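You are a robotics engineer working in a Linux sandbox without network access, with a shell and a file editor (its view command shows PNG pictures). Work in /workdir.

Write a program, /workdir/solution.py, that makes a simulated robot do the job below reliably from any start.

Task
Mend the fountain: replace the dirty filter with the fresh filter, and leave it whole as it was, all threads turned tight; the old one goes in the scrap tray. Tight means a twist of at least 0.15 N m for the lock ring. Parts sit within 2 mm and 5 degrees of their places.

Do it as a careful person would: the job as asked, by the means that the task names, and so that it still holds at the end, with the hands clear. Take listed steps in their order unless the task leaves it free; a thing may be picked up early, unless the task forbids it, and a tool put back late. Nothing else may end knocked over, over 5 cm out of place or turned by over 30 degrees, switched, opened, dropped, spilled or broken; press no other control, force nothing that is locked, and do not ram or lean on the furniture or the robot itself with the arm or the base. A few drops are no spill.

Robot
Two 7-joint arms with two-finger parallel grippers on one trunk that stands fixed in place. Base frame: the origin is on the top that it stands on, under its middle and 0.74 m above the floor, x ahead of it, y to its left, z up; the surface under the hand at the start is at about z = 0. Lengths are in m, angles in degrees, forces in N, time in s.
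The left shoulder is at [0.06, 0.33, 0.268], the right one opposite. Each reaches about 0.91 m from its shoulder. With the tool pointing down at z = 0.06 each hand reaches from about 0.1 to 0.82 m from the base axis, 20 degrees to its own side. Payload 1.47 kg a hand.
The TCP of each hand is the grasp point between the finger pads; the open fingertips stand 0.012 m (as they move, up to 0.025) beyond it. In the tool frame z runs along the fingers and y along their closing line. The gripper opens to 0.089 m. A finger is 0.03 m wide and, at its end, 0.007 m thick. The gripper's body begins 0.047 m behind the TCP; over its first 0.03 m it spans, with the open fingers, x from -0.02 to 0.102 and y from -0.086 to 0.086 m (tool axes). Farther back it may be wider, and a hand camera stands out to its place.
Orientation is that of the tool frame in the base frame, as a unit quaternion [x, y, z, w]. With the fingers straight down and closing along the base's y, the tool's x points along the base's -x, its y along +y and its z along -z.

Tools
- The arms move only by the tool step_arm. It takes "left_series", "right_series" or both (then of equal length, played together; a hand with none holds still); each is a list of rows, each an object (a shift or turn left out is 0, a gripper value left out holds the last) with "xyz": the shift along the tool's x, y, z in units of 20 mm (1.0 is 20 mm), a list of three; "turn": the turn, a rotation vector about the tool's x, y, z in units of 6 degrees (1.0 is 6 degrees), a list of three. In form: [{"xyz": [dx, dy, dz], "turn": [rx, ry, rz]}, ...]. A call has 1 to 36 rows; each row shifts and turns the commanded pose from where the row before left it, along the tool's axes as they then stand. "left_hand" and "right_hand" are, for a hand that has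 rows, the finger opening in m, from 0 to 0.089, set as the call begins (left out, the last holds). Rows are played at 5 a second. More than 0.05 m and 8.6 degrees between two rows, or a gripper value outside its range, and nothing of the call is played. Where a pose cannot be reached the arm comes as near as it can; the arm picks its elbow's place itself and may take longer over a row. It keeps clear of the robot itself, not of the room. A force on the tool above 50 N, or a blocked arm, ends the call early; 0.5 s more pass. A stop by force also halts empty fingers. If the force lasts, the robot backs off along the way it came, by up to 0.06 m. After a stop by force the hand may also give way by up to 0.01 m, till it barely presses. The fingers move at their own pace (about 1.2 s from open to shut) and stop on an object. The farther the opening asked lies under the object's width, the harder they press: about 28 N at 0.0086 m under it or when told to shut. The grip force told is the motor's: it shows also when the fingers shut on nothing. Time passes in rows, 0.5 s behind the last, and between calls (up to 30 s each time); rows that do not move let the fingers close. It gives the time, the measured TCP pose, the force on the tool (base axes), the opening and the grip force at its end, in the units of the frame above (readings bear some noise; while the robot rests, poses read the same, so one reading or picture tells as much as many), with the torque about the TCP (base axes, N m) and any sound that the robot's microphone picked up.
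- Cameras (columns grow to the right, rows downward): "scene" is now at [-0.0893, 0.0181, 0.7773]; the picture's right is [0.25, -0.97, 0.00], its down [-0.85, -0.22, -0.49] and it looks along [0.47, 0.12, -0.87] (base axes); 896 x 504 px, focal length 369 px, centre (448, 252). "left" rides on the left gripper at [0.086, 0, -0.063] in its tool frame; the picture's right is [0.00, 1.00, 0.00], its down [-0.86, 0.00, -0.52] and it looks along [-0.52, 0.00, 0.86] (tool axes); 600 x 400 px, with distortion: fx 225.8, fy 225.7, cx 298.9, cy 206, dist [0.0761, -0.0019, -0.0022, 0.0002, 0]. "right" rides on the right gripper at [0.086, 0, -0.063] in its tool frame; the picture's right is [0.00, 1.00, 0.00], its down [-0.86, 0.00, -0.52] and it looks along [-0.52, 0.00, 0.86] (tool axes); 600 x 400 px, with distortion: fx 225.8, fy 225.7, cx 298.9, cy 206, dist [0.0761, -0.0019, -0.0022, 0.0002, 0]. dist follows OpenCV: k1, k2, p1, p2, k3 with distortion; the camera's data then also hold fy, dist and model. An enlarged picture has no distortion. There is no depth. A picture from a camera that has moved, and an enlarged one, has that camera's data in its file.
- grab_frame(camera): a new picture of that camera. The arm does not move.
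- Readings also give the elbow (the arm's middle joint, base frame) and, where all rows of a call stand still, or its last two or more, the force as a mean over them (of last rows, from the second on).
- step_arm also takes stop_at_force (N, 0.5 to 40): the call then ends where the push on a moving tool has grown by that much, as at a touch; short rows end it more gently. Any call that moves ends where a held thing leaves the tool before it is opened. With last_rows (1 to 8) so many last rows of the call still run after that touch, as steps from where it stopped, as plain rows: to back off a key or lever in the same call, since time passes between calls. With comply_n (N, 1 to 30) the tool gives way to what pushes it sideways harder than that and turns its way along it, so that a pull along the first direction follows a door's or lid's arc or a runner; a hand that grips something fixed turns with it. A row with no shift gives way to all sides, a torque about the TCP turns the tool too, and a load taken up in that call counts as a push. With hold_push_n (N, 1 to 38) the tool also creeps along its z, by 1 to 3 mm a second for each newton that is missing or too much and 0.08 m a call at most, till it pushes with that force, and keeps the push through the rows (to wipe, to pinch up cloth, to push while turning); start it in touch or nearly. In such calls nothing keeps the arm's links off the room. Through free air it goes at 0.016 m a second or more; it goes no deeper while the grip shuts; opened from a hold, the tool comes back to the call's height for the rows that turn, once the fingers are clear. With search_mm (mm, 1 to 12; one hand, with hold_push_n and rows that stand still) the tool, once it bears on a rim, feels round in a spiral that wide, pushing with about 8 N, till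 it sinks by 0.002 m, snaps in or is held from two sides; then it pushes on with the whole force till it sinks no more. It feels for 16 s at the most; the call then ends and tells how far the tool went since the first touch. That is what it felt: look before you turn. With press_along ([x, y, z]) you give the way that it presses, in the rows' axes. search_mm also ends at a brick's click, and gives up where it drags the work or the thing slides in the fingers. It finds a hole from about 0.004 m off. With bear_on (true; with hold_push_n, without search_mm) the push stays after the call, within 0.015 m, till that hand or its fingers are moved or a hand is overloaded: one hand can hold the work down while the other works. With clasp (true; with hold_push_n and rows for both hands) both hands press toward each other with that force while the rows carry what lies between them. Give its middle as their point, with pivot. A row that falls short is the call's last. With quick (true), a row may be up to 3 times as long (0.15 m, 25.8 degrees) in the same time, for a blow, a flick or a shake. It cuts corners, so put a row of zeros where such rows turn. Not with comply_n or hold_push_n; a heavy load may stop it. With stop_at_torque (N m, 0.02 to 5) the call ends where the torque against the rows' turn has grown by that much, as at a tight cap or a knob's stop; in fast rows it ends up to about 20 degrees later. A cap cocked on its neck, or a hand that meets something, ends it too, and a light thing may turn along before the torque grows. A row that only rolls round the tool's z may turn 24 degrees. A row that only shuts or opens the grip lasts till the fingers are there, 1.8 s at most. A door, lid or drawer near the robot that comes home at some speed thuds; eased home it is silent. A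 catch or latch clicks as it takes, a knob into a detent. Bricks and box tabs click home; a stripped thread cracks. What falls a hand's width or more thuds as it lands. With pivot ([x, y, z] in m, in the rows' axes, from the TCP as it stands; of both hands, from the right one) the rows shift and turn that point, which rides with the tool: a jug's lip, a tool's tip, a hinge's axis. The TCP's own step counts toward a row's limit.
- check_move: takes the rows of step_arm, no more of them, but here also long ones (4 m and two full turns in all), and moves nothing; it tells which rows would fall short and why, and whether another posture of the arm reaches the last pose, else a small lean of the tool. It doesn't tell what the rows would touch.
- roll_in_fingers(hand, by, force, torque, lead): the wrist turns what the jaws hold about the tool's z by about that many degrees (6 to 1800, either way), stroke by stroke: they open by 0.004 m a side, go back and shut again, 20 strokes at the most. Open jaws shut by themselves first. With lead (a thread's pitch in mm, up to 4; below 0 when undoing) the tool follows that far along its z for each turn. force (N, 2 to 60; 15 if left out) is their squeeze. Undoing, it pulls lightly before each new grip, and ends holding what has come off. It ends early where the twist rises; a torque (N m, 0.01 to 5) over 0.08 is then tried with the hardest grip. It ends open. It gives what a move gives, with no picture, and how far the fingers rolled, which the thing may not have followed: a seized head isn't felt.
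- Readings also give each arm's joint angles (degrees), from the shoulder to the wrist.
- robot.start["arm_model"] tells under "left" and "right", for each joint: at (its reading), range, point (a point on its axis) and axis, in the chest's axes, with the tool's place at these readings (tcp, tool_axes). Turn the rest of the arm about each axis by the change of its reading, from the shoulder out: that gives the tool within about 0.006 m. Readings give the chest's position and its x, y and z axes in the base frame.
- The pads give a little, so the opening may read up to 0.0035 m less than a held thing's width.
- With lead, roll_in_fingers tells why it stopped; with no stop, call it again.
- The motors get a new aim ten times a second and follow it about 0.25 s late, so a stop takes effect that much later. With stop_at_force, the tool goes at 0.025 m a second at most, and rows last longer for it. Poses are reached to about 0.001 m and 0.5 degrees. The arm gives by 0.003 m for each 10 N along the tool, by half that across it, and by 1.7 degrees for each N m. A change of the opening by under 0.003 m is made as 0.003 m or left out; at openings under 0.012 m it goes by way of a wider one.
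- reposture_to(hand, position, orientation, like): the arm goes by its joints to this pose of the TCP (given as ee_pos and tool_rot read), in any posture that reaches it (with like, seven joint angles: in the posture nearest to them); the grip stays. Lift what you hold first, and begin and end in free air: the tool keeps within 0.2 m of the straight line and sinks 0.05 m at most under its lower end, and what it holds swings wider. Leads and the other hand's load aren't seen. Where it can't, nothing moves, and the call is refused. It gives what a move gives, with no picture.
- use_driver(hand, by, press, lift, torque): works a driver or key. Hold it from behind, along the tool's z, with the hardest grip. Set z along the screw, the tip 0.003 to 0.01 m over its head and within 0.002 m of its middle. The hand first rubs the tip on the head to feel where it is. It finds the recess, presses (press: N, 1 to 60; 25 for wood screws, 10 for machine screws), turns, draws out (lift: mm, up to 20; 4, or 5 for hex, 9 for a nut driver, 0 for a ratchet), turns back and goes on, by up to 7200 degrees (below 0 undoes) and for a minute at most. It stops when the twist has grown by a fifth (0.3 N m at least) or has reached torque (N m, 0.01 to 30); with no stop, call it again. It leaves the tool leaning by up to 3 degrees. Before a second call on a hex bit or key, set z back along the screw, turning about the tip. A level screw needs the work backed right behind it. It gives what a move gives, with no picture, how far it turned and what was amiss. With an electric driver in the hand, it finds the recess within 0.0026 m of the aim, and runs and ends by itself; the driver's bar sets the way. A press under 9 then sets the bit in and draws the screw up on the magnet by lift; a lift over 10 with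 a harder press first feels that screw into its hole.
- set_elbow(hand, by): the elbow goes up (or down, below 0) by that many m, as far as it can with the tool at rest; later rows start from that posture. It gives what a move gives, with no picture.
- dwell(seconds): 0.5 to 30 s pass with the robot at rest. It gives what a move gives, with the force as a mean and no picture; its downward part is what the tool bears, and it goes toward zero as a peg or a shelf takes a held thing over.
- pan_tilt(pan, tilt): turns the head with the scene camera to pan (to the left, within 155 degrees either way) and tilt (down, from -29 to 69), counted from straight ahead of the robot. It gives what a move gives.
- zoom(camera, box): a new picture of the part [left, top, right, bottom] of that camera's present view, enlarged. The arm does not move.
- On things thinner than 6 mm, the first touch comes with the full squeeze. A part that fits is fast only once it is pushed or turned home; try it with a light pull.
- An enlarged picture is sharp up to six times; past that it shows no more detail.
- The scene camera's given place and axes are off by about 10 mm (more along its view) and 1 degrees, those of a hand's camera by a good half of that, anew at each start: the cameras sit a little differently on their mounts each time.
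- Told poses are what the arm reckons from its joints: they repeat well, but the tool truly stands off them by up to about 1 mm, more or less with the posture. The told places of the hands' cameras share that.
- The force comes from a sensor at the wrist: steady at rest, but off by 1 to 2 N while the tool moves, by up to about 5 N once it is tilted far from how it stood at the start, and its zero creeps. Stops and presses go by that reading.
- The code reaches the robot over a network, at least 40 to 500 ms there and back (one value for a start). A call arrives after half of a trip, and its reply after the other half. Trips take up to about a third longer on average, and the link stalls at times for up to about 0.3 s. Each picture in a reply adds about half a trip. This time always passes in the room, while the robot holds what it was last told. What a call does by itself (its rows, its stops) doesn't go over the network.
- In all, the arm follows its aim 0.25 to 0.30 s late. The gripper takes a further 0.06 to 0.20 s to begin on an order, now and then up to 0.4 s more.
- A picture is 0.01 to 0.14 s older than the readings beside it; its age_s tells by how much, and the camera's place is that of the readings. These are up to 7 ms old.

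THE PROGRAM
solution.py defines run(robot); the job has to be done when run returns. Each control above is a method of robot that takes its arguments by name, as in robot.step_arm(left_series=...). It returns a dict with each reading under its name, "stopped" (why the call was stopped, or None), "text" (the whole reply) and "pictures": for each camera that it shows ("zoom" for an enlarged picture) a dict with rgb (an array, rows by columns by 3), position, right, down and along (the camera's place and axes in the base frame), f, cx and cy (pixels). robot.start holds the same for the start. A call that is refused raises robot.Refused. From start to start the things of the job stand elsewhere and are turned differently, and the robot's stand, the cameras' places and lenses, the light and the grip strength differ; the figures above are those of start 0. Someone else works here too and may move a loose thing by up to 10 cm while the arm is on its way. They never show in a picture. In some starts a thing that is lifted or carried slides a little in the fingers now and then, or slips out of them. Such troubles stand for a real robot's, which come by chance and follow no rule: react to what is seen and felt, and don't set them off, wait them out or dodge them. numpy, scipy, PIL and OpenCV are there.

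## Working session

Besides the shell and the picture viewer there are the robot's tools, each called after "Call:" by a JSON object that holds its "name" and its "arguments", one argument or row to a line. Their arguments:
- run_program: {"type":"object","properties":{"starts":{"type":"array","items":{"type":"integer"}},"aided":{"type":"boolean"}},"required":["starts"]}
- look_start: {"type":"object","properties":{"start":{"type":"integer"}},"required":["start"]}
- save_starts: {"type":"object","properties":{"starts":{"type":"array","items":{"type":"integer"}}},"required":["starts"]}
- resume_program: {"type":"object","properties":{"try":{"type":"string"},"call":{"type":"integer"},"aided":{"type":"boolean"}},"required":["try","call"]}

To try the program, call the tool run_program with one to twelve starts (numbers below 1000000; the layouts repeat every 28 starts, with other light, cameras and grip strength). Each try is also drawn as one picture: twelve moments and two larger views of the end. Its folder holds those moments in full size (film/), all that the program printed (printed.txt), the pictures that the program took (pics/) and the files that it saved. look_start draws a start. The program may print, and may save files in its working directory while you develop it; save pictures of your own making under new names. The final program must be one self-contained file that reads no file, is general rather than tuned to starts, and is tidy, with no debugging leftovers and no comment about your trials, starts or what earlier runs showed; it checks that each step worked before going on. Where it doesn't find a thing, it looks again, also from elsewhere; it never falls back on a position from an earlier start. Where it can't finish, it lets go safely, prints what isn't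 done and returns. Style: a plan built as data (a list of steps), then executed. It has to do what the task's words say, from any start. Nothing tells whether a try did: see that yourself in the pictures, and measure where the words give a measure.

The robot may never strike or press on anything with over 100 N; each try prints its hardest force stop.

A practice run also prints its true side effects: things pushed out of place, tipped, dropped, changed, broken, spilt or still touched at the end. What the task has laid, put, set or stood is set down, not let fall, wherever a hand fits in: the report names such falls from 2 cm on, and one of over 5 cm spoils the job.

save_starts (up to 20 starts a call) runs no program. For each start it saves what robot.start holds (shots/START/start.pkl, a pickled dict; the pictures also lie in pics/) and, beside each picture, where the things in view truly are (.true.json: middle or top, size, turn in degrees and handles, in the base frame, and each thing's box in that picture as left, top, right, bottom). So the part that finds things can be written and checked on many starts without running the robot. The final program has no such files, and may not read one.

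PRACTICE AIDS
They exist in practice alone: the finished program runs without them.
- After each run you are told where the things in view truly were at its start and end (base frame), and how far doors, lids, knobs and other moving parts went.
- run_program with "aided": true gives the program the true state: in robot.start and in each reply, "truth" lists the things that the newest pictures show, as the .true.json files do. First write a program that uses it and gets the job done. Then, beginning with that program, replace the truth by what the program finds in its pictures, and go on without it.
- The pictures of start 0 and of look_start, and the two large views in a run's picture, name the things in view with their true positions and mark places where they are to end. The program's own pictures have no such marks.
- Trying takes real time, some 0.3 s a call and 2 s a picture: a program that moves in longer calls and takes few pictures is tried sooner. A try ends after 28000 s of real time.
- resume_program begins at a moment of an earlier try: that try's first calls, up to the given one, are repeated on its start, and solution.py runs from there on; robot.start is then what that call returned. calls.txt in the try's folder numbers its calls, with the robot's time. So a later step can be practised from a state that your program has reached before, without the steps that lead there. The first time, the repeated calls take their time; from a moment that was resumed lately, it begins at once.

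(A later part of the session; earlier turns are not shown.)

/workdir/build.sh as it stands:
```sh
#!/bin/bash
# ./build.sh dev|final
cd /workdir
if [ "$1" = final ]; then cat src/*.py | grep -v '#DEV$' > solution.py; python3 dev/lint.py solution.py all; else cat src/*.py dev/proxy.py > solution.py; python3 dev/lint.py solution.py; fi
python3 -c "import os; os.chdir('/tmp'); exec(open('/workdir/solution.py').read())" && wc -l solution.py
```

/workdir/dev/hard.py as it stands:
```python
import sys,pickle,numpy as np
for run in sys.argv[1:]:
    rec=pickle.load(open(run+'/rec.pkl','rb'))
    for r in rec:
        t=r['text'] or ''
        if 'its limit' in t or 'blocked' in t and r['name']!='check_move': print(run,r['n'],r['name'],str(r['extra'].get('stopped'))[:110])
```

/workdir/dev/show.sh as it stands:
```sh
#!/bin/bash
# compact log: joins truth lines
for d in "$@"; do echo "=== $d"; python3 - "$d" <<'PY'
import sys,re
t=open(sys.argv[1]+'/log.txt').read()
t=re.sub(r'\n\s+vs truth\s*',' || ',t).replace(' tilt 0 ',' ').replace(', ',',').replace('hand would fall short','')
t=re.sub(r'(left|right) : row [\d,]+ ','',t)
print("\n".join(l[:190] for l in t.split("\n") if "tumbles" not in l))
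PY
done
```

```bash
cd /workdir && python3 dev/rec.py runs/051_start91 214 236 basin dish filter | cut -c1-260; python3 dev/rec.py runs/051_start89 396 402 | cut -c1-260
```

```text
214 step_ r series=19 hand=0.062 p 243.3,-241.4,224.1 z -0.40,-0.30,-0.86 yaw -143.1 F 0.9,-0.5,0.4 T 0.08,0.09,-0.07 w61.9  
215 step_ r series=1 hand=0.062 p 243.6,-241.3,224.0 z -0.40,-0.30,-0.86 yaw -143.0 F 1.0,-0.2,0.3 T 0.04,0.12,-0.06 w61.9  
216 zoom r basin 240.0,-244.0,79.0 y-68.0 t0 dish 240.0,-244.0,81.0 y-68.0 t0 filter 206.0,-449.0,10.0 y-101.0 t0
217 step_ r series=3 p 259.6,-229.5,223.6 z -0.40,-0.30,-0.87 yaw -143.0 F 0.4,-0.2,0.5 T 0.04,0.03,-0.04 w61.9  
218 step_ r series=27 force=5.0 p 243.2,-241.1,108.7 z -0.40,-0.30,-0.86 yaw -143.0 F 0.3,-0.1,0.4 T 0.02,0.03,-0.01 w61.9  
219 step_ r series=1 hand=0.0 p 243.8,-241.0,108.9 z -0.40,-0.30,-0.86 yaw -143.0 F 0.3,0.1,0.7 T -0.02,0.00,-0.03 w38.5  
220 step_ r series=27 force=11.0 p 244.7,-240.5,109.3 z -0.39,-0.30,-0.87 yaw -143.0 F 0.7,0.2,0.3 T -0.01,0.06,-0.01 w39.5 in row 1 : the force on the tool passed  
221 grab_ l basin 240.0,-244.0,79.0 y-67.0 t0 dish 240.0,-244.0,83.0 y-77.0 t1 filter 206.0,-449.0,10.0 y-101.0 t0 dish 346.0,-652.0,21.0 y-89.0 t0
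222 grab_ r basin 240.0,-244.0,79.0 y-67.0 t0 dish 239.0,-244.0,83.0 y-77.0 t1 filter 206.0,-449.0,10.0 y-101.0 t0 filter 239.0,-245.0,62.0 y-67.0 t0 dish 346.0,-652.0,21.0 y-89.0 t0
223 step_ r series=1 hand=0.052 p 244.6,-239.5,109.2 z -0.40,-0.30,-0.87 yaw -143.2 F 0.6,0.1,0.6 T 0.00,0.04,-0.01 w51.1  
224 step_ r series=24 p 244.6,-238.9,250.1 z -0.39,-0.30,-0.87 yaw -143.2 F 0.6,0.1,0.2 T -0.01,0.07,-0.03 w51.1  
226 step_ r series=3 hand=0.062 p 243.7,-241.5,223.6 z -0.41,-0.30,-0.86 yaw -143.3 F 0.8,0.1,0.7 T 0.01,0.07,-0.03 w61.9  
227 zoom r basin 240.0,-244.0,79.0 y-67.0 t0 dish 240.0,-244.0,81.0 y-77.0 t0 filter 206.0,-449.0,10.0 y-101.0 t0 filter 239.0,-245.0,62.0 y-67.0 t0
228 step_ r series=3 p 261.3,-232.4,223.3 z -0.44,-0.23,-0.87 yaw -152.1 F 0.4,0.0,0.5 T 0.01,0.04,-0.01 w61.9  
229 step_ r series=27 force=5.0 p 243.4,-240.8,108.9 z -0.44,-0.23,-0.87 yaw -152.1 F 0.8,-0.1,0.5 T 0.03,0.07,-0.03 w61.9  
230 step_ r series=1 hand=0.0 p 243.6,-241.1,109.0 z -0.44,-0.24,-0.87 yaw -152.1 F 0.7,-0.2,0.9 T 0.08,0.10,-0.02 w38.5  
231 step_ r series=27 force=11.0 p 244.0,-241.0,223.7 z -0.44,-0.24,-0.87 yaw -152.1 F 0.9,-0.1,-0.8 T 0.02,0.10,-0.03 w38.5  
233 step_ r series=10 p 267.2,-442.5,250.8 z -0.48,0.14,-0.87 yaw 164.3 F 0.9,-0.3,-0.9 T 0.01,0.12,0.01 w38.5  
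234 step_ r series=13 p 92.9,-593.7,145.0 z -0.26,0.43,-0.86 yaw 120.1 F 0.6,-0.2,-1.1 T 0.03,0.10,0.05 w38.5  
235 zoom r basin 240.0,-244.0,79.0 y-67.0 t0 dish 90.0,-589.0,117.0 y-165.0 t0 filter 206.0,-449.0,10.0 y-101.0 t0 filter 239.0,-245.0,62.0 y-67.0 t0 dish 346.0,-652.0,21.0 y-89.0 t0
236 step_ r series=6 p 93.5,-594.1,73.3 z -0.26,0.44,-0.86 yaw 120.2 F 0.6,-0.7,-0.9 T 0.07,0.07,0.02 w38.5  
396 zoom r
397 step_ r series=1 hand=0.0 p 246.1,194.5,212.3 z 0.00,0.00,-1.00 yaw -120.3 F -0.1,0.4,0.4 T -0.06,-0.04,-0.01 w0.0  
398 step_ r series=2 p 246.1,193.9,203.9 z 0.00,0.00,-1.00 yaw -120.3 F -0.1,-0.5,0.5 T 0.08,-0.02,-0.01 w0.0  
399 step_ r series=27 force=20 p 246.6,194.3,192.9 z -0.01,-0.00,-1.00 yaw -120.3 F -0.4,-1.8,3.2 T -0.07,-0.01,-0.01 w0.0 in row 18 : the force on the tool change 
400 step_ r series=23 force=28 p 246.2,195.5,191.6 z -0.00,0.00,-1.00 yaw -120.3 F 0.1,-1.3,4.0 T -0.06,0.01,-0.01 w0.0 in row 14 : the force on the tool passed snap
401 step_ r series=6 p 246.8,195.5,221.2 z 0.00,0.01,-1.00 yaw -120.3 F 0.2,0.1,0.1 T 0.00,0.02,-0.01 w0.0  
402 step_ r series=1 hand=0.046 p 246.9,195.4,220.8 z -0.00,0.00,-1.00 yaw -120.3 F 0.2,0.2,0.3 T -0.02,0.03,-0.02 w45.6  
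```

```bash
cd /workdir && for r in runs/0[3-5]*; do [ -f $r/rec.pkl ] && echo $r; done > /tmp/rl; wc -l /tmp/rl; python3 dev/hard.py $(cat /tmp/rl) | cut -c1-140; ls runs/051_start89; head -5 runs/051_start89/calls.txt; cat runs/051_start89/printed.txt
```

```text
88 /tmp/rl
runs/032_start4 72 step_arm stopped in row 36 (right hand): the force on the tool passed its limit at 52 N (the readings are from after th
runs/035_start18 185 step_arm stopped in row 1 (left hand): the force on the tool passed its limit at 50 N (the readings are from after the 
runs/038_start15 77 step_arm stopped in row 7 (right hand): the arm was blocked (hand on something outside); the commanded pose is now the 
runs/039_start15 92 step_arm stopped in row 17 (left hand): the arm was blocked (forearm on something outside); the commanded pose is now t
runs/040_start15 5 step_arm stopped in row 10 (left hand): the force on the tool passed its limit at 50 N (the readings are from after the
runs/043_start20 454 step_arm stopped in row 16 (left hand): the force on the tool passed its limit at 50 N (the readings are from after the
runs/044_start63 433 step_arm stopped in row 15 (right hand): the force on the tool passed its limit at 50 N (the readings are from after th
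runs/047_start59 224 step_arm stopped in row 1 (left hand): the force on the tool passed its limit at 50 N (the readings are from after the 
runs/047_start59 458 step_arm stopped in row 15 (left hand): the force on the tool passed its limit at 50 N (the readings are from after the
runs/047_start70 365 step_arm stopped in row 1 (left hand): the arm was blocked (upper arm on the other arm); the commanded pose is now the 
runs/048_start77 764 step_arm stopped in row 13 (right hand): the force on the tool passed its limit at 50 N (the readings are from after th
runs/051_start89 400 step_arm stopped in row 14 (right hand): the force on the tool passed its limit at 56 N (the readings are from after th
runs/051_start91 220 step_arm stopped in row 1 (right hand): the force on the tool passed its limit at 50 N (the readings are from after the
calls.txt
film
film.png
log.txt
pics
printed.txt
rec.pkl
snaps.pkl
solution.py
1 0.2 s check_move
2 5.4 s step_arm
3 6.4 s step_arm
4 6.6 s check_move
5 11.5 s step_arm
The fountain is whole again with the fresh filter, and the dirty one lies in the scrap tray.
```

```bash
cd /workdir && ./build.sh dev && cat dev/inject.py >> solution.py
```

```text
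NO MEMBER other width 674
1710 solution.py
```

Call:
{"name": "run_program", "arguments": {
  "starts": [79,82,93,95,96,98,99,100,102,103],
  "aided": true
}}

```text
start 79: the program ran to its end; ended at 1684 s after 683 calls; force stops 0; side effects: none; picture: runs/052_start79/film.png
truly, at the start (base frame, m): fountain basin middle [0.319, 0.247, 0.078], turned -56.0 degrees; drinking dish middle [0.319, 0.247, 0.079], turned -56.0 degrees; fresh filter middle [0.382, 0.045, 0.009], turned -76.0 degrees; flower stem middle [0.319, 0.247, 0.12], turned -56.0 degrees; petal ring middle [0.319, 0.247, 0.142], turned -56.0 degrees; lock ring middle [0.319, 0.247, 0.098], turned -56.0 degrees; nozzle cap middle [0.319, 0.247, 0.158], turned -56.0 degrees; scrap top [0.269, 0.505, 0.002], turned -85.0 degrees; fountain leaflet middle [0.602, 0.212, 0.13], turned -93.0 degrees; scrap tray middle [0.269, 0.505, 0.009], turned -85.0 degrees; clay flowerpot middle [0.575, 0.631, 0.061], turned -85.0 degrees; steel cat dish middle [0.637, -0.127, 0.019], turned -85.0 degrees
truly, at the end (base frame, m): fountain basin middle [0.318, 0.244, 0.078], turned 26.0 degrees; drinking dish middle [0.319, 0.244, 0.079], turned -4.0 degrees; flower stem middle [0.318, 0.244, 0.12], turned -56.0 degrees; petal ring middle [0.361, 0.379, 0.005], turned -112.0 degrees; lock ring middle [0.318, 0.244, 0.098], turned 69.0 degrees; nozzle cap middle [0.271, 0.07, 0.006], turned -105.0 degrees; dirty filter middle [0.27, 0.506, 0.013], turned 64.0 degrees; scrap top [0.269, 0.505, 0.002], turned -85.0 degrees; clay flowerpot middle [0.575, 0.631, 0.061], turned -85.0 degrees
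put the dirty filter in the scrap tray: the dirty filter slipped out of the fingers
put back the drinking dish: the drinking dish slipped out of the fingers
put back the lock ring: the lock ring slipped out of the fingers
put back the lock ring: the lock ring slipped out of the fingers
put back the petal ring: the petal ring slipped out of the fingers
put back the petal ring: the petal ring does not stay where it is seen
put back the petal ring: the petal ring does not stay where it is seen
put back the petal ring: something is in the way of the petal ring
put back the petal ring: something is in the way of the petal ring
put back the petal ring: the petal ring does not stay where it is seen
Not done: put back the petal ring; put back the nozzle cap; press the nozzle cap home; take the hands clear

start 82: the program ran to its end; ended at 1532 s after 719 calls; force stops 0; side effects: none; picture: runs/052_start82/film.png
truly, at the start (base frame, m): fountain basin middle [0.083, 0.174, 0.078], turned -98.0 degrees; drinking dish middle [0.083, 0.174, 0.079], turned -98.0 degrees; fresh filter middle [0.158, -0.093, 0.009], turned -88.0 degrees; flower stem middle [0.083, 0.174, 0.12], turned -98.0 degrees; petal ring middle [0.083, 0.174, 0.142], turned -98.0 degrees; nozzle cap middle [0.083, 0.174, 0.158], turned -98.0 degrees; scrap top [0.298, 0.384, 0.002], turned -91.0 degrees; clay flowerpot middle [0.376, 0.633, 0.05], turned -91.0 degrees; steel cat dish middle [0.342, -0.417, 0.019], turned -91.0 degrees; clay flowerpot middle [0.614, 0.479, 0.061], turned -91.0 degrees; scrap tray middle [0.298, 0.384, 0.009], turned -91.0 degrees; steel cat dish middle [0.604, -0.281, 0.019], turned -91.0 degrees
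truly, at the end (base frame, m): fountain basin middle [0.083, 0.174, 0.078], turned -98.0 degrees; drinking dish middle [0.083, 0.174, 0.079], turned -98.0 degrees; flower stem middle [0.083, 0.174, 0.12], turned -99.0 degrees; petal ring middle [0.083, 0.174, 0.142], turned -39.0 degrees; lock ring middle [0.083, 0.174, 0.098], turned -81.0 degrees; nozzle cap middle [0.083, 0.174, 0.158], turned 68.0 degrees; dirty filter middle [0.299, 0.384, 0.013], turned -31.0 degrees; scrap top [0.298, 0.384, 0.002], turned -91.0 degrees
take off the flower stem: the flower stem slipped out of the fingers
unscrew the lock ring: the right arm did not get through
put back the drinking dish: the drinking dish slipped out of the fingers
tighten the lock ring: the lock ring is not tight on its seat
put back the petal ring: the petal ring slipped out of the fingers
put back the petal ring: no way is free for the petal ring
put back the petal ring: no way is free for the petal ring
put back the nozzle cap: the nozzle cap slipped out of the fingers
put back the nozzle cap: the nozzle cap is not seen where it was put
put back the nozzle cap: the left arm did not get through
The fountain is whole again with the fresh filter, and the dirty one lies in the scrap tray.

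start 93: the program ran to its end; ended at 1058 s after 464 calls; force stops 1, the hardest at 50 N; side effects: none; picture: runs/052_start93/film.png
truly, at the start (base frame, m): fountain basin middle [0.174, 0.139, 0.075], turned -66.0 degrees; drinking dish middle [0.174, 0.139, 0.076], turned -66.0 degrees; fresh filter middle [0.314, -0.047, 0.006], turned -74.0 degrees; flower stem middle [0.174, 0.139, 0.117], turned -66.0 degrees; petal ring middle [0.174, 0.139, 0.139], turned -66.0 degrees; lock ring middle [0.174, 0.139, 0.095], turned -66.0 degrees; nozzle cap middle [0.174, 0.139, 0.155], turned -66.0 degrees; scrap top [0.205, 0.39, -0.001], turned -87.0 degrees; clay flowerpot middle [0.514, 0.508, 0.058], turned -87.0 degrees; fountain leaflet middle [0.493, 0.155, 0.127], turned -85.0 degrees; scrap tray middle [0.205, 0.39, 0.006], turned -87.0 degrees; clay flowerpot middle [0.266, 0.644, 0.047], turned -87.0 degrees
truly, at the end (base frame, m): fountain basin middle [0.173, 0.137, 0.075], turned -66.0 degrees; drinking dish middle [0.173, 0.138, 0.076], turned -96.0 degrees; flower stem middle [0.173, 0.138, 0.117], turned -67.0 degrees; petal ring middle [0.174, 0.137, 0.139], turned -65.0 degrees; lock ring middle [0.173, 0.137, 0.095], turned -31.0 degrees; nozzle cap middle [0.173, 0.137, 0.155], turned -173.0 degrees; dirty filter middle [0.212, 0.391, 0.01], turned 3.0 degrees; scrap top [0.205, 0.39, -0.001], turned -87.0 degrees; clay flowerpot middle [0.266, 0.644, 0.047], turned -87.0 degrees; clay flowerpot middle [0.514, 0.508, 0.058], turned -87.0 degrees
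put the dirty filter in the scrap tray: the dirty filter slipped out of the fingers
put back the drinking dish: the fingers missed the drinking dish
put back the flower stem: the flower stem slipped out of the fingers
The fountain is whole again with the fresh filter, and the dirty one lies in the scrap tray.

start 95: the program ran to its end; ended at 1735 s after 806 calls; force stops 0; side effects: none; picture: runs/052_start95/film.png
truly, at the start (base frame, m): fountain basin middle [0.255, 0.147, 0.079], turned -79.0 degrees; drinking dish middle [0.255, 0.147, 0.08], turned -79.0 degrees; fresh filter middle [0.215, -0.19, 0.01], turned -83.0 degrees; flower stem middle [0.255, 0.147, 0.121], turned -79.0 degrees; petal ring middle [0.255, 0.147, 0.143], turned -79.0 degrees; lock ring middle [0.255, 0.147, 0.099], turned -79.0 degrees; nozzle cap middle [0.255, 0.147, 0.159], turned -79.0 degrees; scrap top [0.217, 0.37, 0.003], turned -90.0 degrees; clay flowerpot middle [0.533, 0.468, 0.062], turned -90.0 degrees; clay flowerpot middle [0.294, 0.62, 0.051], turned -90.0 degrees; fountain leaflet middle [0.517, 0.051, 0.131], turned -94.0 degrees; scrap tray middle [0.217, 0.37, 0.01], turned -90.0 degrees
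truly, at the end (base frame, m): fountain basin middle [0.255, 0.147, 0.079], turned -79.0 degrees; drinking dish middle [0.255, 0.147, 0.08], turned 131.0 degrees; flower stem middle [0.516, 0.4, 0.016], turned 140.0 degrees; petal ring middle [0.361, -0.26, 0.006], turned 165.0 degrees; lock ring middle [0.255, 0.147, 0.099], turned -87.0 degrees; nozzle cap middle [0.269, -0.05, 0.007], turned -106.0 degrees; dirty filter middle [0.219, 0.371, 0.014], turned 14.0 degrees; scrap top [0.217, 0.37, 0.003], turned -90.0 degrees; clay flowerpot middle [0.294, 0.62, 0.051], turned -90.0 degrees
unscrew the lock ring: the lock ring slipped out of the fingers
take off the drinking dish: the drinking dish slipped out of the fingers
put the dirty filter in the scrap tray: the dirty filter slipped out of the fingers
put back the lock ring: the lock ring slipped out of the fingers
put back the flower stem: the flower stem slipped out of the fingers
put back the flower stem: the flower stem is not to be seen
put back the flower stem: the flower stem is not to be seen
put back the flower stem: the flower stem is not to be seen
put back the flower stem: the flower stem is not to be seen
put back the flower stem: the flower stem is not to be seen
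Not done: put back the flower stem; put back the petal ring; put back the nozzle cap; press the nozzle cap home; take the hands clear

start 96: the program ran to its end; ended at 1220 s after 572 calls; force stops 0; side effects: none; picture: runs/052_start96/film.png
truly, at the start (base frame, m): fountain basin middle [0.198, -0.138, 0.077], turned -100.0 degrees; drinking dish middle [0.198, -0.138, 0.079], turned -100.0 degrees; fresh filter middle [0.256, -0.27, 0.008], turned -68.0 degrees; flower stem middle [0.198, -0.138, 0.119], turned -100.0 degrees; petal ring middle [0.198, -0.138, 0.141], turned -100.0 degrees; nozzle cap middle [0.198, -0.138, 0.158], turned -100.0 degrees; scrap top [0.255, 0.243, 0.001], turned -78.0 degrees; fountain leaflet middle [0.57, 0.098, 0.13], turned -72.0 degrees
truly, at the end (base frame, m): fountain basin middle [0.199, -0.138, 0.077], turned -99.0 degrees; drinking dish middle [0.198, -0.137, 0.079], turned -100.0 degrees; flower stem middle [0.198, -0.137, 0.119], turned -101.0 degrees; petal ring middle [0.198, -0.138, 0.141], turned -99.0 degrees; lock ring middle [0.199, -0.138, 0.097], turned -91.0 degrees; nozzle cap middle [0.199, -0.138, 0.158], turned -53.0 degrees; dirty filter middle [0.257, 0.242, 0.012], turned 161.0 degrees; scrap top [0.255, 0.243, 0.001], turned -78.0 degrees; clay flowerpot middle [0.277, 0.503, 0.05], turned -78.0 degrees
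unscrew the lock ring: the lock ring slipped out of the fingers
put back the flower stem: the flower stem slipped out of the fingers
put back the petal ring: the petal ring slipped out of the fingers
The fountain is whole again with the fresh filter, and the dirty one lies in the scrap tray.

start 98: the program ran to its end; ended at 882 s after 331 calls; force stops 0; side effects: none; picture: runs/052_start98/film.png
truly, at the start (base frame, m): fountain basin middle [0.198, 0.166, 0.072], turned -94.0 degrees; drinking dish middle [0.198, 0.166, 0.074], turned -94.0 degrees; fresh filter middle [0.28, -0.138, 0.004], turned -83.0 degrees; flower stem middle [0.198, 0.166, 0.114], turned -94.0 degrees; petal ring middle [0.198, 0.166, 0.136], turned -94.0 degrees; lock ring middle [0.198, 0.166, 0.093], turned -94.0 degrees; nozzle cap middle [0.198, 0.166, 0.153], turned -94.0 degrees; scrap top [0.242, 0.427, -0.003], turned -87.0 degrees; fountain leaflet middle [0.515, 0.226, 0.125], turned -80.0 degrees; scrap tray middle [0.242, 0.427, 0.004], turned -87.0 degrees; clay flowerpot middle [0.551, 0.545, 0.056], turned -87.0 degrees; clay flowerpot middle [0.303, 0.681, 0.045], turned -87.0 degrees
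truly, at the end (base frame, m): fountain basin middle [0.196, 0.158, 0.072], turned 55.0 degrees; drinking dish middle [0.195, 0.158, 0.074], turned 54.0 degrees; fresh filter middle [0.28, -0.138, 0.004], turned -83.0 degrees; flower stem middle [0.209, -0.02, 0.008], turned -74.0 degrees; petal ring middle [0.451, -0.11, 0.0], turned -105.0 degrees; lock ring middle [0.196, 0.158, 0.099], turned -4.0 degrees; nozzle cap middle [0.3, 0.041, 0.001], turned -164.0 degrees; scrap top [0.242, 0.427, -0.003], turned -87.0 degrees; clay flowerpot middle [0.303, 0.681, 0.045], turned -87.0 degrees; clay flowerpot middle [0.551, 0.545, 0.056], turned -87.0 degrees
unscrew the lock ring: the lock ring does not come free
unscrew the lock ring: the lock ring does not come free
unscrew the lock ring: the lock ring does not come free
unscrew the lock ring: the lock ring does not come free
unscrew the lock ring: the lock ring does not come free
unscrew the lock ring: the lock ring does not come free
Not done: unscrew the lock ring; take off the drinking dish; put the dirty filter in the scrap tray; put in the fresh filter; put back the drinking dish; put back the lock ring; tighten the lock ring; put back the flower stem; put back the petal ring; put back the nozzle cap; press the nozzle cap home; take the hands clear

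start 99: the program ran to its end; ended at 2881 s after 806 calls; force stops 0; side effects: ff dirty was dropped, not set down; picture: runs/052_start99/film.png
truly, at the start (base frame, m): fountain basin middle [0.276, 0.12, 0.076], turned -128.0 degrees; drinking dish middle [0.276, 0.12, 0.078], turned -128.0 degrees; fresh filter middle [0.287, -0.188, 0.007], turned -94.0 degrees; flower stem middle [0.276, 0.12, 0.118], turned -128.0 degrees; petal ring middle [0.276, 0.12, 0.14], turned -128.0 degrees; lock ring middle [0.276, 0.12, 0.096], turned -128.0 degrees; nozzle cap middle [0.276, 0.12, 0.157], turned -128.0 degrees; scrap top [0.327, 0.368, 0.0], turned -99.0 degrees; fountain leaflet middle [0.551, 0.029, 0.129], turned -103.0 degrees; clay flowerpot middle [0.439, 0.604, 0.049], turned -99.0 degrees; clay flowerpot middle [0.654, 0.419, 0.06], turned -99.0 degrees; scrap tray middle [0.327, 0.368, 0.007], turned -99.0 degrees
truly, at the end (base frame, m): fountain basin middle [0.276, 0.12, 0.076], turned -128.0 degrees; drinking dish middle [0.18, 0.58, 0.008], turned -45.0 degrees; fresh filter middle [0.287, -0.188, 0.007], turned -94.0 degrees; flower stem middle [0.51, 0.46, 0.011], turned -30.0 degrees; petal ring middle [0.18, -0.049, 0.003], turned -75.0 degrees; lock ring middle [0.33, 0.549, 0.003], turned -113.0 degrees; nozzle cap middle [0.299, -0.048, 0.005], turned 120.0 degrees; dirty filter middle [0.306, 0.174, 0.074], turned 69.0 degrees; scrap top [0.327, 0.368, 0.0], turned -99.0 degrees; clay flowerpot middle [0.439, 0.604, 0.049], turned -99.0 degrees
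unscrew the lock ring: the lock ring slipped out of the fingers
unscrew the lock ring: the lock ring is not to be seen
put the dirty filter in the scrap tray: the dirty filter slipped out of the fingers
put the dirty filter in the scrap tray: the dirty filter does not stay where it is seen
put the dirty filter in the scrap tray: the dirty filter does not stay where it is seen
put the dirty filter in the scrap tray: the dirty filter does not stay where it is seen
put the dirty filter in the scrap tray: the dirty filter does not stay where it is seen
put the dirty filter in the scrap tray: the dirty filter does not stay where it is seen
Not done: put the dirty filter in the scrap tray; put in the fresh filter; put back the drinking dish; put back the lock ring; tighten the lock ring; put back the flower stem; put back the petal ring; put back the nozzle cap; press the nozzle cap home; take the hands clear

start 100: the program ran to its end; ended at 4184 s after 947 calls; force stops 0; side effects: ff dirty was dropped, not set down; picture: runs/052_start100/film.png
truly, at the start (base frame, m): fountain basin middle [0.307, 0.202, 0.077], turned -106.0 degrees; drinking dish middle [0.307, 0.202, 0.078], turned -106.0 degrees; fresh filter middle [0.123, -0.136, 0.008], turned -108.0 degrees; flower stem middle [0.307, 0.202, 0.119], turned -106.0 degrees; petal ring middle [0.307, 0.202, 0.141], turned -106.0 degrees; lock ring middle [0.307, 0.202, 0.097], turned -106.0 degrees; nozzle cap middle [0.307, 0.202, 0.157], turned -106.0 degrees; scrap top [0.306, 0.428, 0.001], turned -94.0 degrees; fountain leaflet middle [0.544, 0.146, 0.129], turned -94.0 degrees; clay flowerpot middle [0.627, 0.508, 0.06], turned -94.0 degrees; clay flowerpot middle [0.396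, 0.673, 0.049], turned -94.0 degrees; scrap tray middle [0.306, 0.428, 0.008], turned -94.0 degrees
truly, at the end (base frame, m): fountain basin middle [0.307, 0.202, 0.077], turned -106.0 degrees; drinking dish middle [0.271, -0.021, 0.008], turned -75.0 degrees; fresh filter middle [0.123, -0.136, 0.008], turned -108.0 degrees; petal ring middle [0.301, -0.199, 0.004], turned -90.0 degrees; lock ring middle [0.478, 0.491, 0.004], turned 66.0 degrees; nozzle cap middle [0.392, -0.139, 0.005], turned -164.0 degrees; dirty filter middle [0.412, 0.291, 0.008], turned 162.0 degrees; scrap top [0.306, 0.428, 0.001], turned -94.0 degrees; clay flowerpot middle [0.396, 0.673, 0.049], turned -94.0 degrees
take off the flower stem: the flower stem slipped out of the fingers
put the dirty filter in the scrap tray: the dirty filter slipped out of the fingers
put the dirty filter in the scrap tray: the dirty filter does not stay where it is seen
put the dirty filter in the scrap tray: the dirty filter does not stay where it is seen
put the dirty filter in the scrap tray: the dirty filter does not stay where it is seen
put the dirty filter in the scrap tray: the dirty filter does not stay where it is seen
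put the dirty filter in the scrap tray: the dirty filter does not stay where it is seen
Not done: put the dirty filter in the scrap tray; put in the fresh filter; put back the drinking dish; put back the lock ring; tighten the lock ring; put back the flower stem; put back the petal ring; put back the nozzle cap; press the nozzle cap home; take the hands clear

start 102: the program ran to its end; ended at 1254 s after 536 calls; force stops 0; side effects: none; picture: runs/052_start102/film.png
truly, at the start (base frame, m): fountain basin middle [0.199, 0.089, 0.076], turned -73.0 degrees; drinking dish middle [0.199, 0.089, 0.078], turned -73.0 degrees; fresh filter middle [0.26, -0.117, 0.007], turned -92.0 degrees; flower stem middle [0.199, 0.089, 0.118], turned -73.0 degrees; petal ring middle [0.199, 0.089, 0.14], turned -73.0 degrees; nozzle cap middle [0.199, 0.089, 0.157], turned -73.0 degrees; scrap top [0.271, 0.402, 0.0], turned -86.0 degrees; fountain leaflet middle [0.58, 0.067, 0.129], turned -90.0 degrees; clay flowerpot middle [0.579, 0.522, 0.06], turned -86.0 degrees; scrap tray middle [0.271, 0.402, 0.007], turned -86.0 degrees; clay flowerpot middle [0.331, 0.656, 0.049], turned -86.0 degrees
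truly, at the end (base frame, m): fountain basin middle [0.199, 0.089, 0.076], turned -73.0 degrees; drinking dish middle [0.199, 0.088, 0.078], turned -73.0 degrees; flower stem middle [0.199, 0.089, 0.118], turned -70.0 degrees; petal ring middle [0.2, 0.089, 0.14], turned 105.0 degrees; lock ring middle [0.199, 0.089, 0.096], turned 124.0 degrees; nozzle cap middle [0.199, 0.089, 0.158], turned -164.0 degrees; dirty filter middle [0.273, 0.403, 0.011], turned 3.0 degrees; scrap top [0.271, 0.402, 0.0], turned -86.0 degrees; clay flowerpot middle [0.331, 0.656, 0.049], turned -86.0 degrees
take off the drinking dish: the drinking dish slipped out of the fingers
put in the fresh filter: the fresh filter slipped out of the fingers
put back the flower stem: the flower stem slipped out of the fingers
put back the petal ring: the petal ring slipped out of the fingers
put back the petal ring: the petal ring is not on the post
The fountain is whole again with the fresh filter, and the dirty one lies in the scrap tray.

start 103: the program ran to its end; ended at 1146 s after 500 calls; force stops 0; side effects: none; picture: runs/052_start103/film.png
truly, at the start (base frame, m): fountain basin middle [0.227, 0.081, 0.071], turned -123.0 degrees; drinking dish middle [0.227, 0.081, 0.073], turned -123.0 degrees; fresh filter middle [0.181, -0.222, 0.002], turned -93.0 degrees; flower stem middle [0.227, 0.081, 0.113], turned -123.0 degrees; petal ring middle [0.227, 0.081, 0.135], turned -123.0 degrees; lock ring middle [0.227, 0.081, 0.091], turned -123.0 degrees; nozzle cap middle [0.227, 0.081, 0.151], turned -123.0 degrees; scrap top [0.242, 0.335, -0.005], turned -94.0 degrees; fountain leaflet middle [0.518, -0.035, 0.124], turned -104.0 degrees; scrap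 tray middle [0.242, 0.335, 0.002], turned -94.0 degrees; clay flowerpot middle [0.563, 0.414, 0.054], turned -94.0 degrees; clay flowerpot middle [0.333, 0.58, 0.044], turned -94.0 degrees
truly, at the end (base frame, m): fountain basin middle [0.227, 0.082, 0.071], turned -123.0 degrees; drinking dish middle [0.226, 0.082, 0.073], turned 177.0 degrees; flower stem middle [0.227, 0.082, 0.113], turned 58.0 degrees; petal ring middle [0.228, 0.081, 0.135], turned -121.0 degrees; lock ring middle [0.227, 0.082, 0.091], turned 42.0 degrees; nozzle cap middle [0.227, 0.082, 0.151], turned 134.0 degrees; dirty filter middle [0.245, 0.336, 0.006], turned -63.0 degrees; scrap top [0.242, 0.335, -0.005], turned -94.0 degrees; clay flowerpot middle [0.333, 0.58, 0.044], turned -94.0 degrees
take off the drinking dish: the drinking dish slipped out of the fingers
put back the flower stem: the flower stem slipped out of the fingers
put back the flower stem: the fingers missed the flower stem
The fountain is whole again with the fresh filter, and the dirty one lies in the scrap tray.
```

```bash
cd /workdir && dev/show.sh runs/052_start98 | sed -n '/unscrew the lock/,$p' | head -60; python3 dev/rec.py runs/052_start98 165 215 basin "lock ring" | cut -c1-250
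```

```text
[158] t=318.4 8 unscrew the lock ring
  holds lock ring [('r',2.0,-139)] 42
  fountain 0.86 || [0.7,-0.0,0.6] 0 [161] || [0.8,0.2,0.6] 0 [161]
  on post lock ring 0.69 True [-0.0,0.0,-0.1] 0.2 || [0.8,0.2,-0.6]  [161]
  seized 0.0329 [-0.4,-0.3,-0.3] [-0.4,0.3,-0.2]
  rolled 9 it has come off its thread and is still held -120.0 [-0.7,-0.3,10.1]
TROUBLE [210] the lock ring does not come free pop
  holds lock ring [('r',1.6,-139)] 42
  fountain 0.79 || [0.8,0.1,0.7] 0 [218] || [0.3,-0.3,0.7] 0 [218]
  on post lock ring 0.5 True [-2.3,-0.8,-1.1] 0.9 || [-1.4,-1.9,-7.4]  [218]
  seized 0.0329 [-0.2,0.0,0.5] [-1.0,1.3,0.3]
  rolled 2 it has come off its thread and is still held -120.0 [-0.0,-1.3,7.2]
TROUBLE [237] the lock ring does not come free pop
  holds lock ring [('r',1.6,-139)] 42
  fountain 0.78 || [0.5,-0.7,0.5] 0 [245] || [0.4,-0.9,0.5] -5 [245]
  on post lock ring 0.5 True [-2.4,-0.9,-0.2] 0.7 || [-1.3,-2.6,-6.7]  [245]
  seized 0.0333 [-0.2,0.1,0.6] [0.2,-0.4,0.7]
  rolled 0 it has come off its thread and is still held -120.0 [0.1,0.1,5.4]
TROUBLE [254] the lock ring does not come free pop
  holds lock ring [('r',1.6,-139)] 43
  fountain 0.78 || [0.1,-0.6,0.7] 29 [262] || [0.1,-0.9,0.7] -17 [262]
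  on post lock ring 0.53 True [-2.4,-0.8,-0.4] 0.7 || [-1.7,-2.7,-6.7]  [262]
  seized 0.0337 [-0.4,-0.4,-0.3] [0.6,-1.8,0.9]
  rolled 3 it has come off its thread and is still held -120.0 [0.0,-0.8,7.5]
TROUBLE [284] the lock ring does not come free pop
  holds lock ring [('r',1.6,-139)] 43
  fountain 0.77 || [0.2,-0.2,0.7] -2 [292] || [0.5,-0.3,0.7] 17 [292]
  on post lock ring 0.53 True [-2.4,-0.9,0.2] 0.7 || [-1.2,-2.0,-6.1]  [292]
  seized 0.0337 [-0.1,-0.1,0.8] [-0.7,0.7,0.4]
  rolled 0 it has come off its thread and is still held -120.0 [0.4,-1.3,5.4]
TROUBLE [301] the lock ring does not come free pop
  holds lock ring [('r',1.6,-139)] 43
  fountain 0.79 || [0.3,-0.2,0.7] -2 [309] || [-0.6,-1.2,0.7] 24 [309]
  on post lock ring 0.57 True [0.1,-0.0,1.3] 0.3 || [-0.5,-1.2,-5.0]  [309]
  seized 0.0337 [0.5,0.1,-0.6] [0.3,-1.2,0.5]
  rolled 0 it has come off its thread and is still held -120.0 [-1.9,2.1,6.3]
TROUBLE [318] the lock ring does not come free pop
  check right [0.3353,-0.7232,0.398] 125 9 (row 1: the arm would meet the other arm; short by 0.06 m and 0.0 degrees; another posture of the arm reaches the last pose)
real 910 cpu 48 {'check_move': [44,29.7],'step_arm': [212,336.3],'grab_frame': [21,14.7],'zoom': [25,15.2],'set_elbow': [8,6.9],'reposture_to': [1,2.4],'roll_in_fingers': [20,377.9]}

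165 step_ r series=1 p 198.7,166.9,113.5 z 0.00,-0.00,-1.00 yaw -139.1 F -0.1,-0.2,0.1 T 0.04,-0.03,-0.01 w55.1  
166 step_ r series=1 p 198.9,165.5,113.4 z 0.00,0.00,-1.00 yaw -139.3 F -0.2,-0.2,0.0 T 0.02,-0.03,-0.02 w55.1  
167 step_ r series=1 hand=0.0 p 198.4,165.9,113.3 z -0.00,0.00,-1.00 yaw -139.4 F -0.4,0.3,-0.2 T 0.03,0.00,-0.03 w32.9  
168 step_ r series=1 hand=0.045 p 198.4,165.8,113.2 z -0.00,0.00,-1.00 yaw -139.4 F -0.3,-0.2,-0.2 T 0.02,-0.04,-0.01 w45.1  
169 step_ r series=9 p 198.7,166.3,112.8 z -0.00,0.00,-1.00 yaw 160.2 F -0.2,-0.1,0.0 T 0.02,-0.04,-0.02 w45.1  
170 step_ r series=1 p 198.6,166.3,112.8 z -0.00,0.00,-1.00 yaw 160.4 F -0.1,0.0,0.0 T 0.00,-0.03,-0.02 w45.1  
171 roll_ r by=-120 lead=-2 p 198.6,166.0,113.3 z 0.00,-0.00,-1.00 yaw -79.6 F -0.1,0.2,0.0 T -0.03,-0.02,-0.02 w49.2  
172 step_ r series=1 hand=0.045 p 198.6,166.0,113.3 z 0.00,-0.00,-1.00 yaw -79.6 F 0.0,0.0,-0.1 T 0.00,-0.01,-0.02 w45.1  
173 step_ r series=18 p 198.4,166.1,113.7 z 0.00,0.00,-1.00 yaw 160.9 F 0.0,-0.1,0.0 T 0.02,-0.02,-0.01 w45.1  
174 step_ r series=1 p 198.5,166.0,113.5 z 0.00,0.00,-1.00 yaw 161.0 F -0.2,-0.2,0.0 T 0.04,-0.03,-0.01 w45.1  
175 roll_ r by=-120 lead=-2 p 198.6,165.9,114.1 z -0.00,-0.00,-1.00 yaw -79.0 F 0.0,-0.3,0.2 T 0.04,-0.01,-0.01 w49.2  
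176 step_ r series=1 hand=0.045 p 198.6,165.9,114.0 z -0.00,-0.00,-1.00 yaw -79.0 F 0.0,-0.1,0.0 T 0.03,-0.02,-0.01 w45.1  
177 step_ r series=18 p 199.0,166.1,114.1 z -0.00,0.00,-1.00 yaw 160.5 F 0.1,0.0,0.1 T 0.01,0.00,-0.01 w45.1  
178 step_ r series=1 p 198.9,166.2,114.1 z -0.00,0.00,-1.00 yaw 160.7 F 0.0,0.0,0.0 T 0.01,-0.01,-0.01 w45.1  
179 roll_ r by=-120 lead=-2 p 198.6,166.2,114.6 z -0.00,-0.00,-1.00 yaw -79.4 F -0.2,-0.1,0.0 T 0.01,-0.03,-0.02 w49.2  
180 step_ r series=1 hand=0.045 p 198.6,166.2,114.6 z -0.00,-0.00,-1.00 yaw -79.4 F -0.2,-0.2,0.0 T 0.04,-0.04,-0.02 w45.1  
181 step_ r series=18 p 198.9,166.1,114.8 z -0.00,0.00,-1.00 yaw 160.8 F -0.1,-0.3,0.0 T 0.06,-0.02,-0.01 w45.1  
182 step_ r series=1 p 198.8,166.0,114.7 z -0.00,0.00,-1.00 yaw 161.0 F -0.2,-0.4,-0.2 T 0.06,-0.02,-0.01 w45.1  
183 roll_ r by=-120 lead=-2 p 198.8,165.9,115.2 z -0.00,-0.00,-1.00 yaw -79.0 F -0.1,-0.3,-0.3 T 0.04,-0.02,-0.02 w49.2  
184 step_ r series=1 hand=0.045 p 198.8,165.9,115.2 z -0.00,-0.00,-1.00 yaw -79.0 F 0.1,-0.2,-0.3 T 0.02,0.01,-0.02 w45.1  
185 step_ r series=18 p 199.1,166.0,114.8 z -0.00,-0.00,-1.00 yaw 160.4 F -0.1,-0.2,0.0 T 0.03,-0.01,-0.01 w45.1  
186 step_ r series=1 p 199.1,165.9,114.8 z -0.00,-0.00,-1.00 yaw 160.5 F -0.1,-0.2,0.0 T 0.03,-0.03,-0.02 w45.1  
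187 roll_ r by=-120 lead=-2 p 198.4,166.2,115.5 z 0.00,-0.00,-1.00 yaw -79.3 F 0.0,-0.3,-0.2 T 0.05,0.00,-0.02 w49.2  
188 step_ r series=1 hand=0.045 p 198.4,166.2,115.5 z 0.00,-0.00,-1.00 yaw -79.3 F 0.0,-0.3,-0.2 T 0.05,-0.01,-0.02 w45.1  
189 step_ r series=18 p 198.5,165.9,115.4 z -0.00,0.00,-1.00 yaw 160.5 F -0.1,-0.2,-0.1 T 0.02,-0.02,-0.01 w45.1  
190 step_ r series=1 p 198.5,166.1,115.4 z -0.00,0.00,-1.00 yaw 160.5 F 0.0,0.1,0.0 T 0.00,0.00,-0.01 w45.1  
191 roll_ r by=-120 lead=-2 p 198.5,166.1,116.0 z 0.00,-0.00,-1.00 yaw -79.3 F -0.1,-0.3,0.1 T 0.05,-0.02,-0.01 w49.2  
192 step_ r series=1 hand=0.045 p 198.5,166.1,116.0 z 0.00,-0.00,-1.00 yaw -79.3 F -0.1,-0.2,0.0 T 0.03,-0.01,-0.02 w45.1  
193 step_ r series=18 p 198.3,165.9,116.3 z -0.00,-0.00,-1.00 yaw 160.7 F -0.1,-0.1,-0.1 T 0.02,-0.01,-0.01 w45.1  
194 step_ r series=1 p 198.4,165.9,116.1 z -0.00,-0.00,-1.00 yaw 160.9 F 0.0,0.0,0.0 T 0.01,0.00,-0.01 w45.1  
195 roll_ r by=-120 lead=-2 p 198.4,166.2,116.6 z 0.01,-0.00,-1.00 yaw -79.1 F -0.1,-0.4,0.0 T 0.06,-0.01,-0.01 w49.2  
196 step_ r series=1 hand=0.045 p 198.4,166.2,116.6 z 0.01,-0.00,-1.00 yaw -79.1 F -0.1,-0.3,0.0 T 0.05,-0.03,-0.01 w45.1  
197 step_ r series=18 p 198.0,166.1,116.6 z 0.00,-0.00,-1.00 yaw 160.4 F -0.2,-0.2,-0.2 T 0.03,-0.03,-0.02 w45.1  
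198 step_ r series=1 p 199.4,166.3,116.7 z 0.00,-0.00,-1.00 yaw 160.5 F -0.1,0.1,-0.4 T 0.00,-0.02,-0.01 w45.1  
199 roll_ r by=-120 lead=-2 p 198.6,166.3,117.1 z 0.00,0.00,-1.00 yaw -79.4 F -0.2,-0.4,0.0 T 0.06,-0.02,-0.02 w49.2  
200 step_ r series=1 hand=0.045 p 198.6,166.3,117.0 z 0.00,0.00,-1.00 yaw -79.4 F -0.1,-0.3,-0.1 T 0.04,-0.01,-0.02 w45.1  
201 step_ r series=18 p 199.0,166.5,117.1 z -0.00,0.00,-1.00 yaw 160.9 F -0.2,-0.2,-0.1 T 0.03,-0.02,-0.02 w45.1  
202 step_ r series=1 p 199.1,166.5,117.0 z -0.00,0.00,-1.00 yaw 161.0 F -0.1,-0.2,-0.1 T 0.04,-0.02,-0.02 w45.1  
203 roll_ r by=-120 lead=-2 p 198.8,165.4,117.6 z 0.00,-0.00,-1.00 yaw -79.2 F -0.2,-0.2,0.1 T 0.02,-0.03,-0.02 w49.2  
204 step_ r series=1 hand=0.045 p 198.8,165.4,117.5 z 0.00,-0.00,-1.00 yaw -79.2 F -0.2,-0.2,0.1 T 0.03,-0.03,-0.02 w45.1  
205 step_ r series=18 p 199.0,165.4,117.7 z -0.00,0.00,-1.00 yaw 160.5 F -0.2,-0.2,0.0 T 0.03,-0.02,-0.02 w45.1  
206 step_ r series=1 p 199.1,165.4,117.7 z -0.00,0.00,-1.00 yaw 160.7 F -0.2,-0.3,0.2 T 0.05,-0.02,-0.03 w45.1  
207 step_ r series=1 p 198.8,166.7,117.5 z -0.00,0.00,-1.00 yaw 160.7 F -0.2,-0.2,0.0 T 0.04,-0.03,-0.02 w45.1  
208 roll_ r by=-120 lead=-2 p 198.1,165.9,123.7 z 0.00,-0.00,-1.00 yaw -79.1 F -0.1,-0.2,-0.2 T 0.04,-0.01,-0.02 w32.9 ome off its thread and is still held 
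209 step_ r series=1 hand=0.0 p 198.1,165.9,123.6 z 0.00,-0.00,-1.00 yaw -79.1 F 0.0,-0.3,-0.2 T 0.05,0.00,-0.02 w32.9  
210 step_ r series=20 force=11.0 p 198.3,166.2,149.1 z 0.00,-0.00,-1.00 yaw -79.1 F 0.0,-0.3,-0.1 T 0.05,-0.01,-0.02 w32.9  
211 grab_ l basin 198.0,166.0,72.0 y-94.0 t0 ring 198.0,167.0,130.0 y26.0 t0
212 grab_ r basin 198.0,166.0,72.0 y-94.0 t0 ring 198.0,167.0,130.0 y26.0 t0
213 step_ r series=1 hand=0.045 p 198.2,166.0,148.7 z 0.00,-0.00,-1.00 yaw -79.1 F -0.1,-0.1,-0.2 T 0.02,-0.02,-0.02 w45.1  
214 step_ r series=16 p 198.2,166.0,148.7 z 0.00,-0.00,-1.00 yaw -79.1 F -0.2,-0.1,-0.1 T 0.02,-0.04,-0.02 w45.1  
215 step_ r series=16 p 198.2,166.0,148.7 z 0.00,-0.00,-1.00 yaw -79.1 F -0.2,-0.2,-0.2 T 0.05,-0.04,-0.02 w45.1  
```

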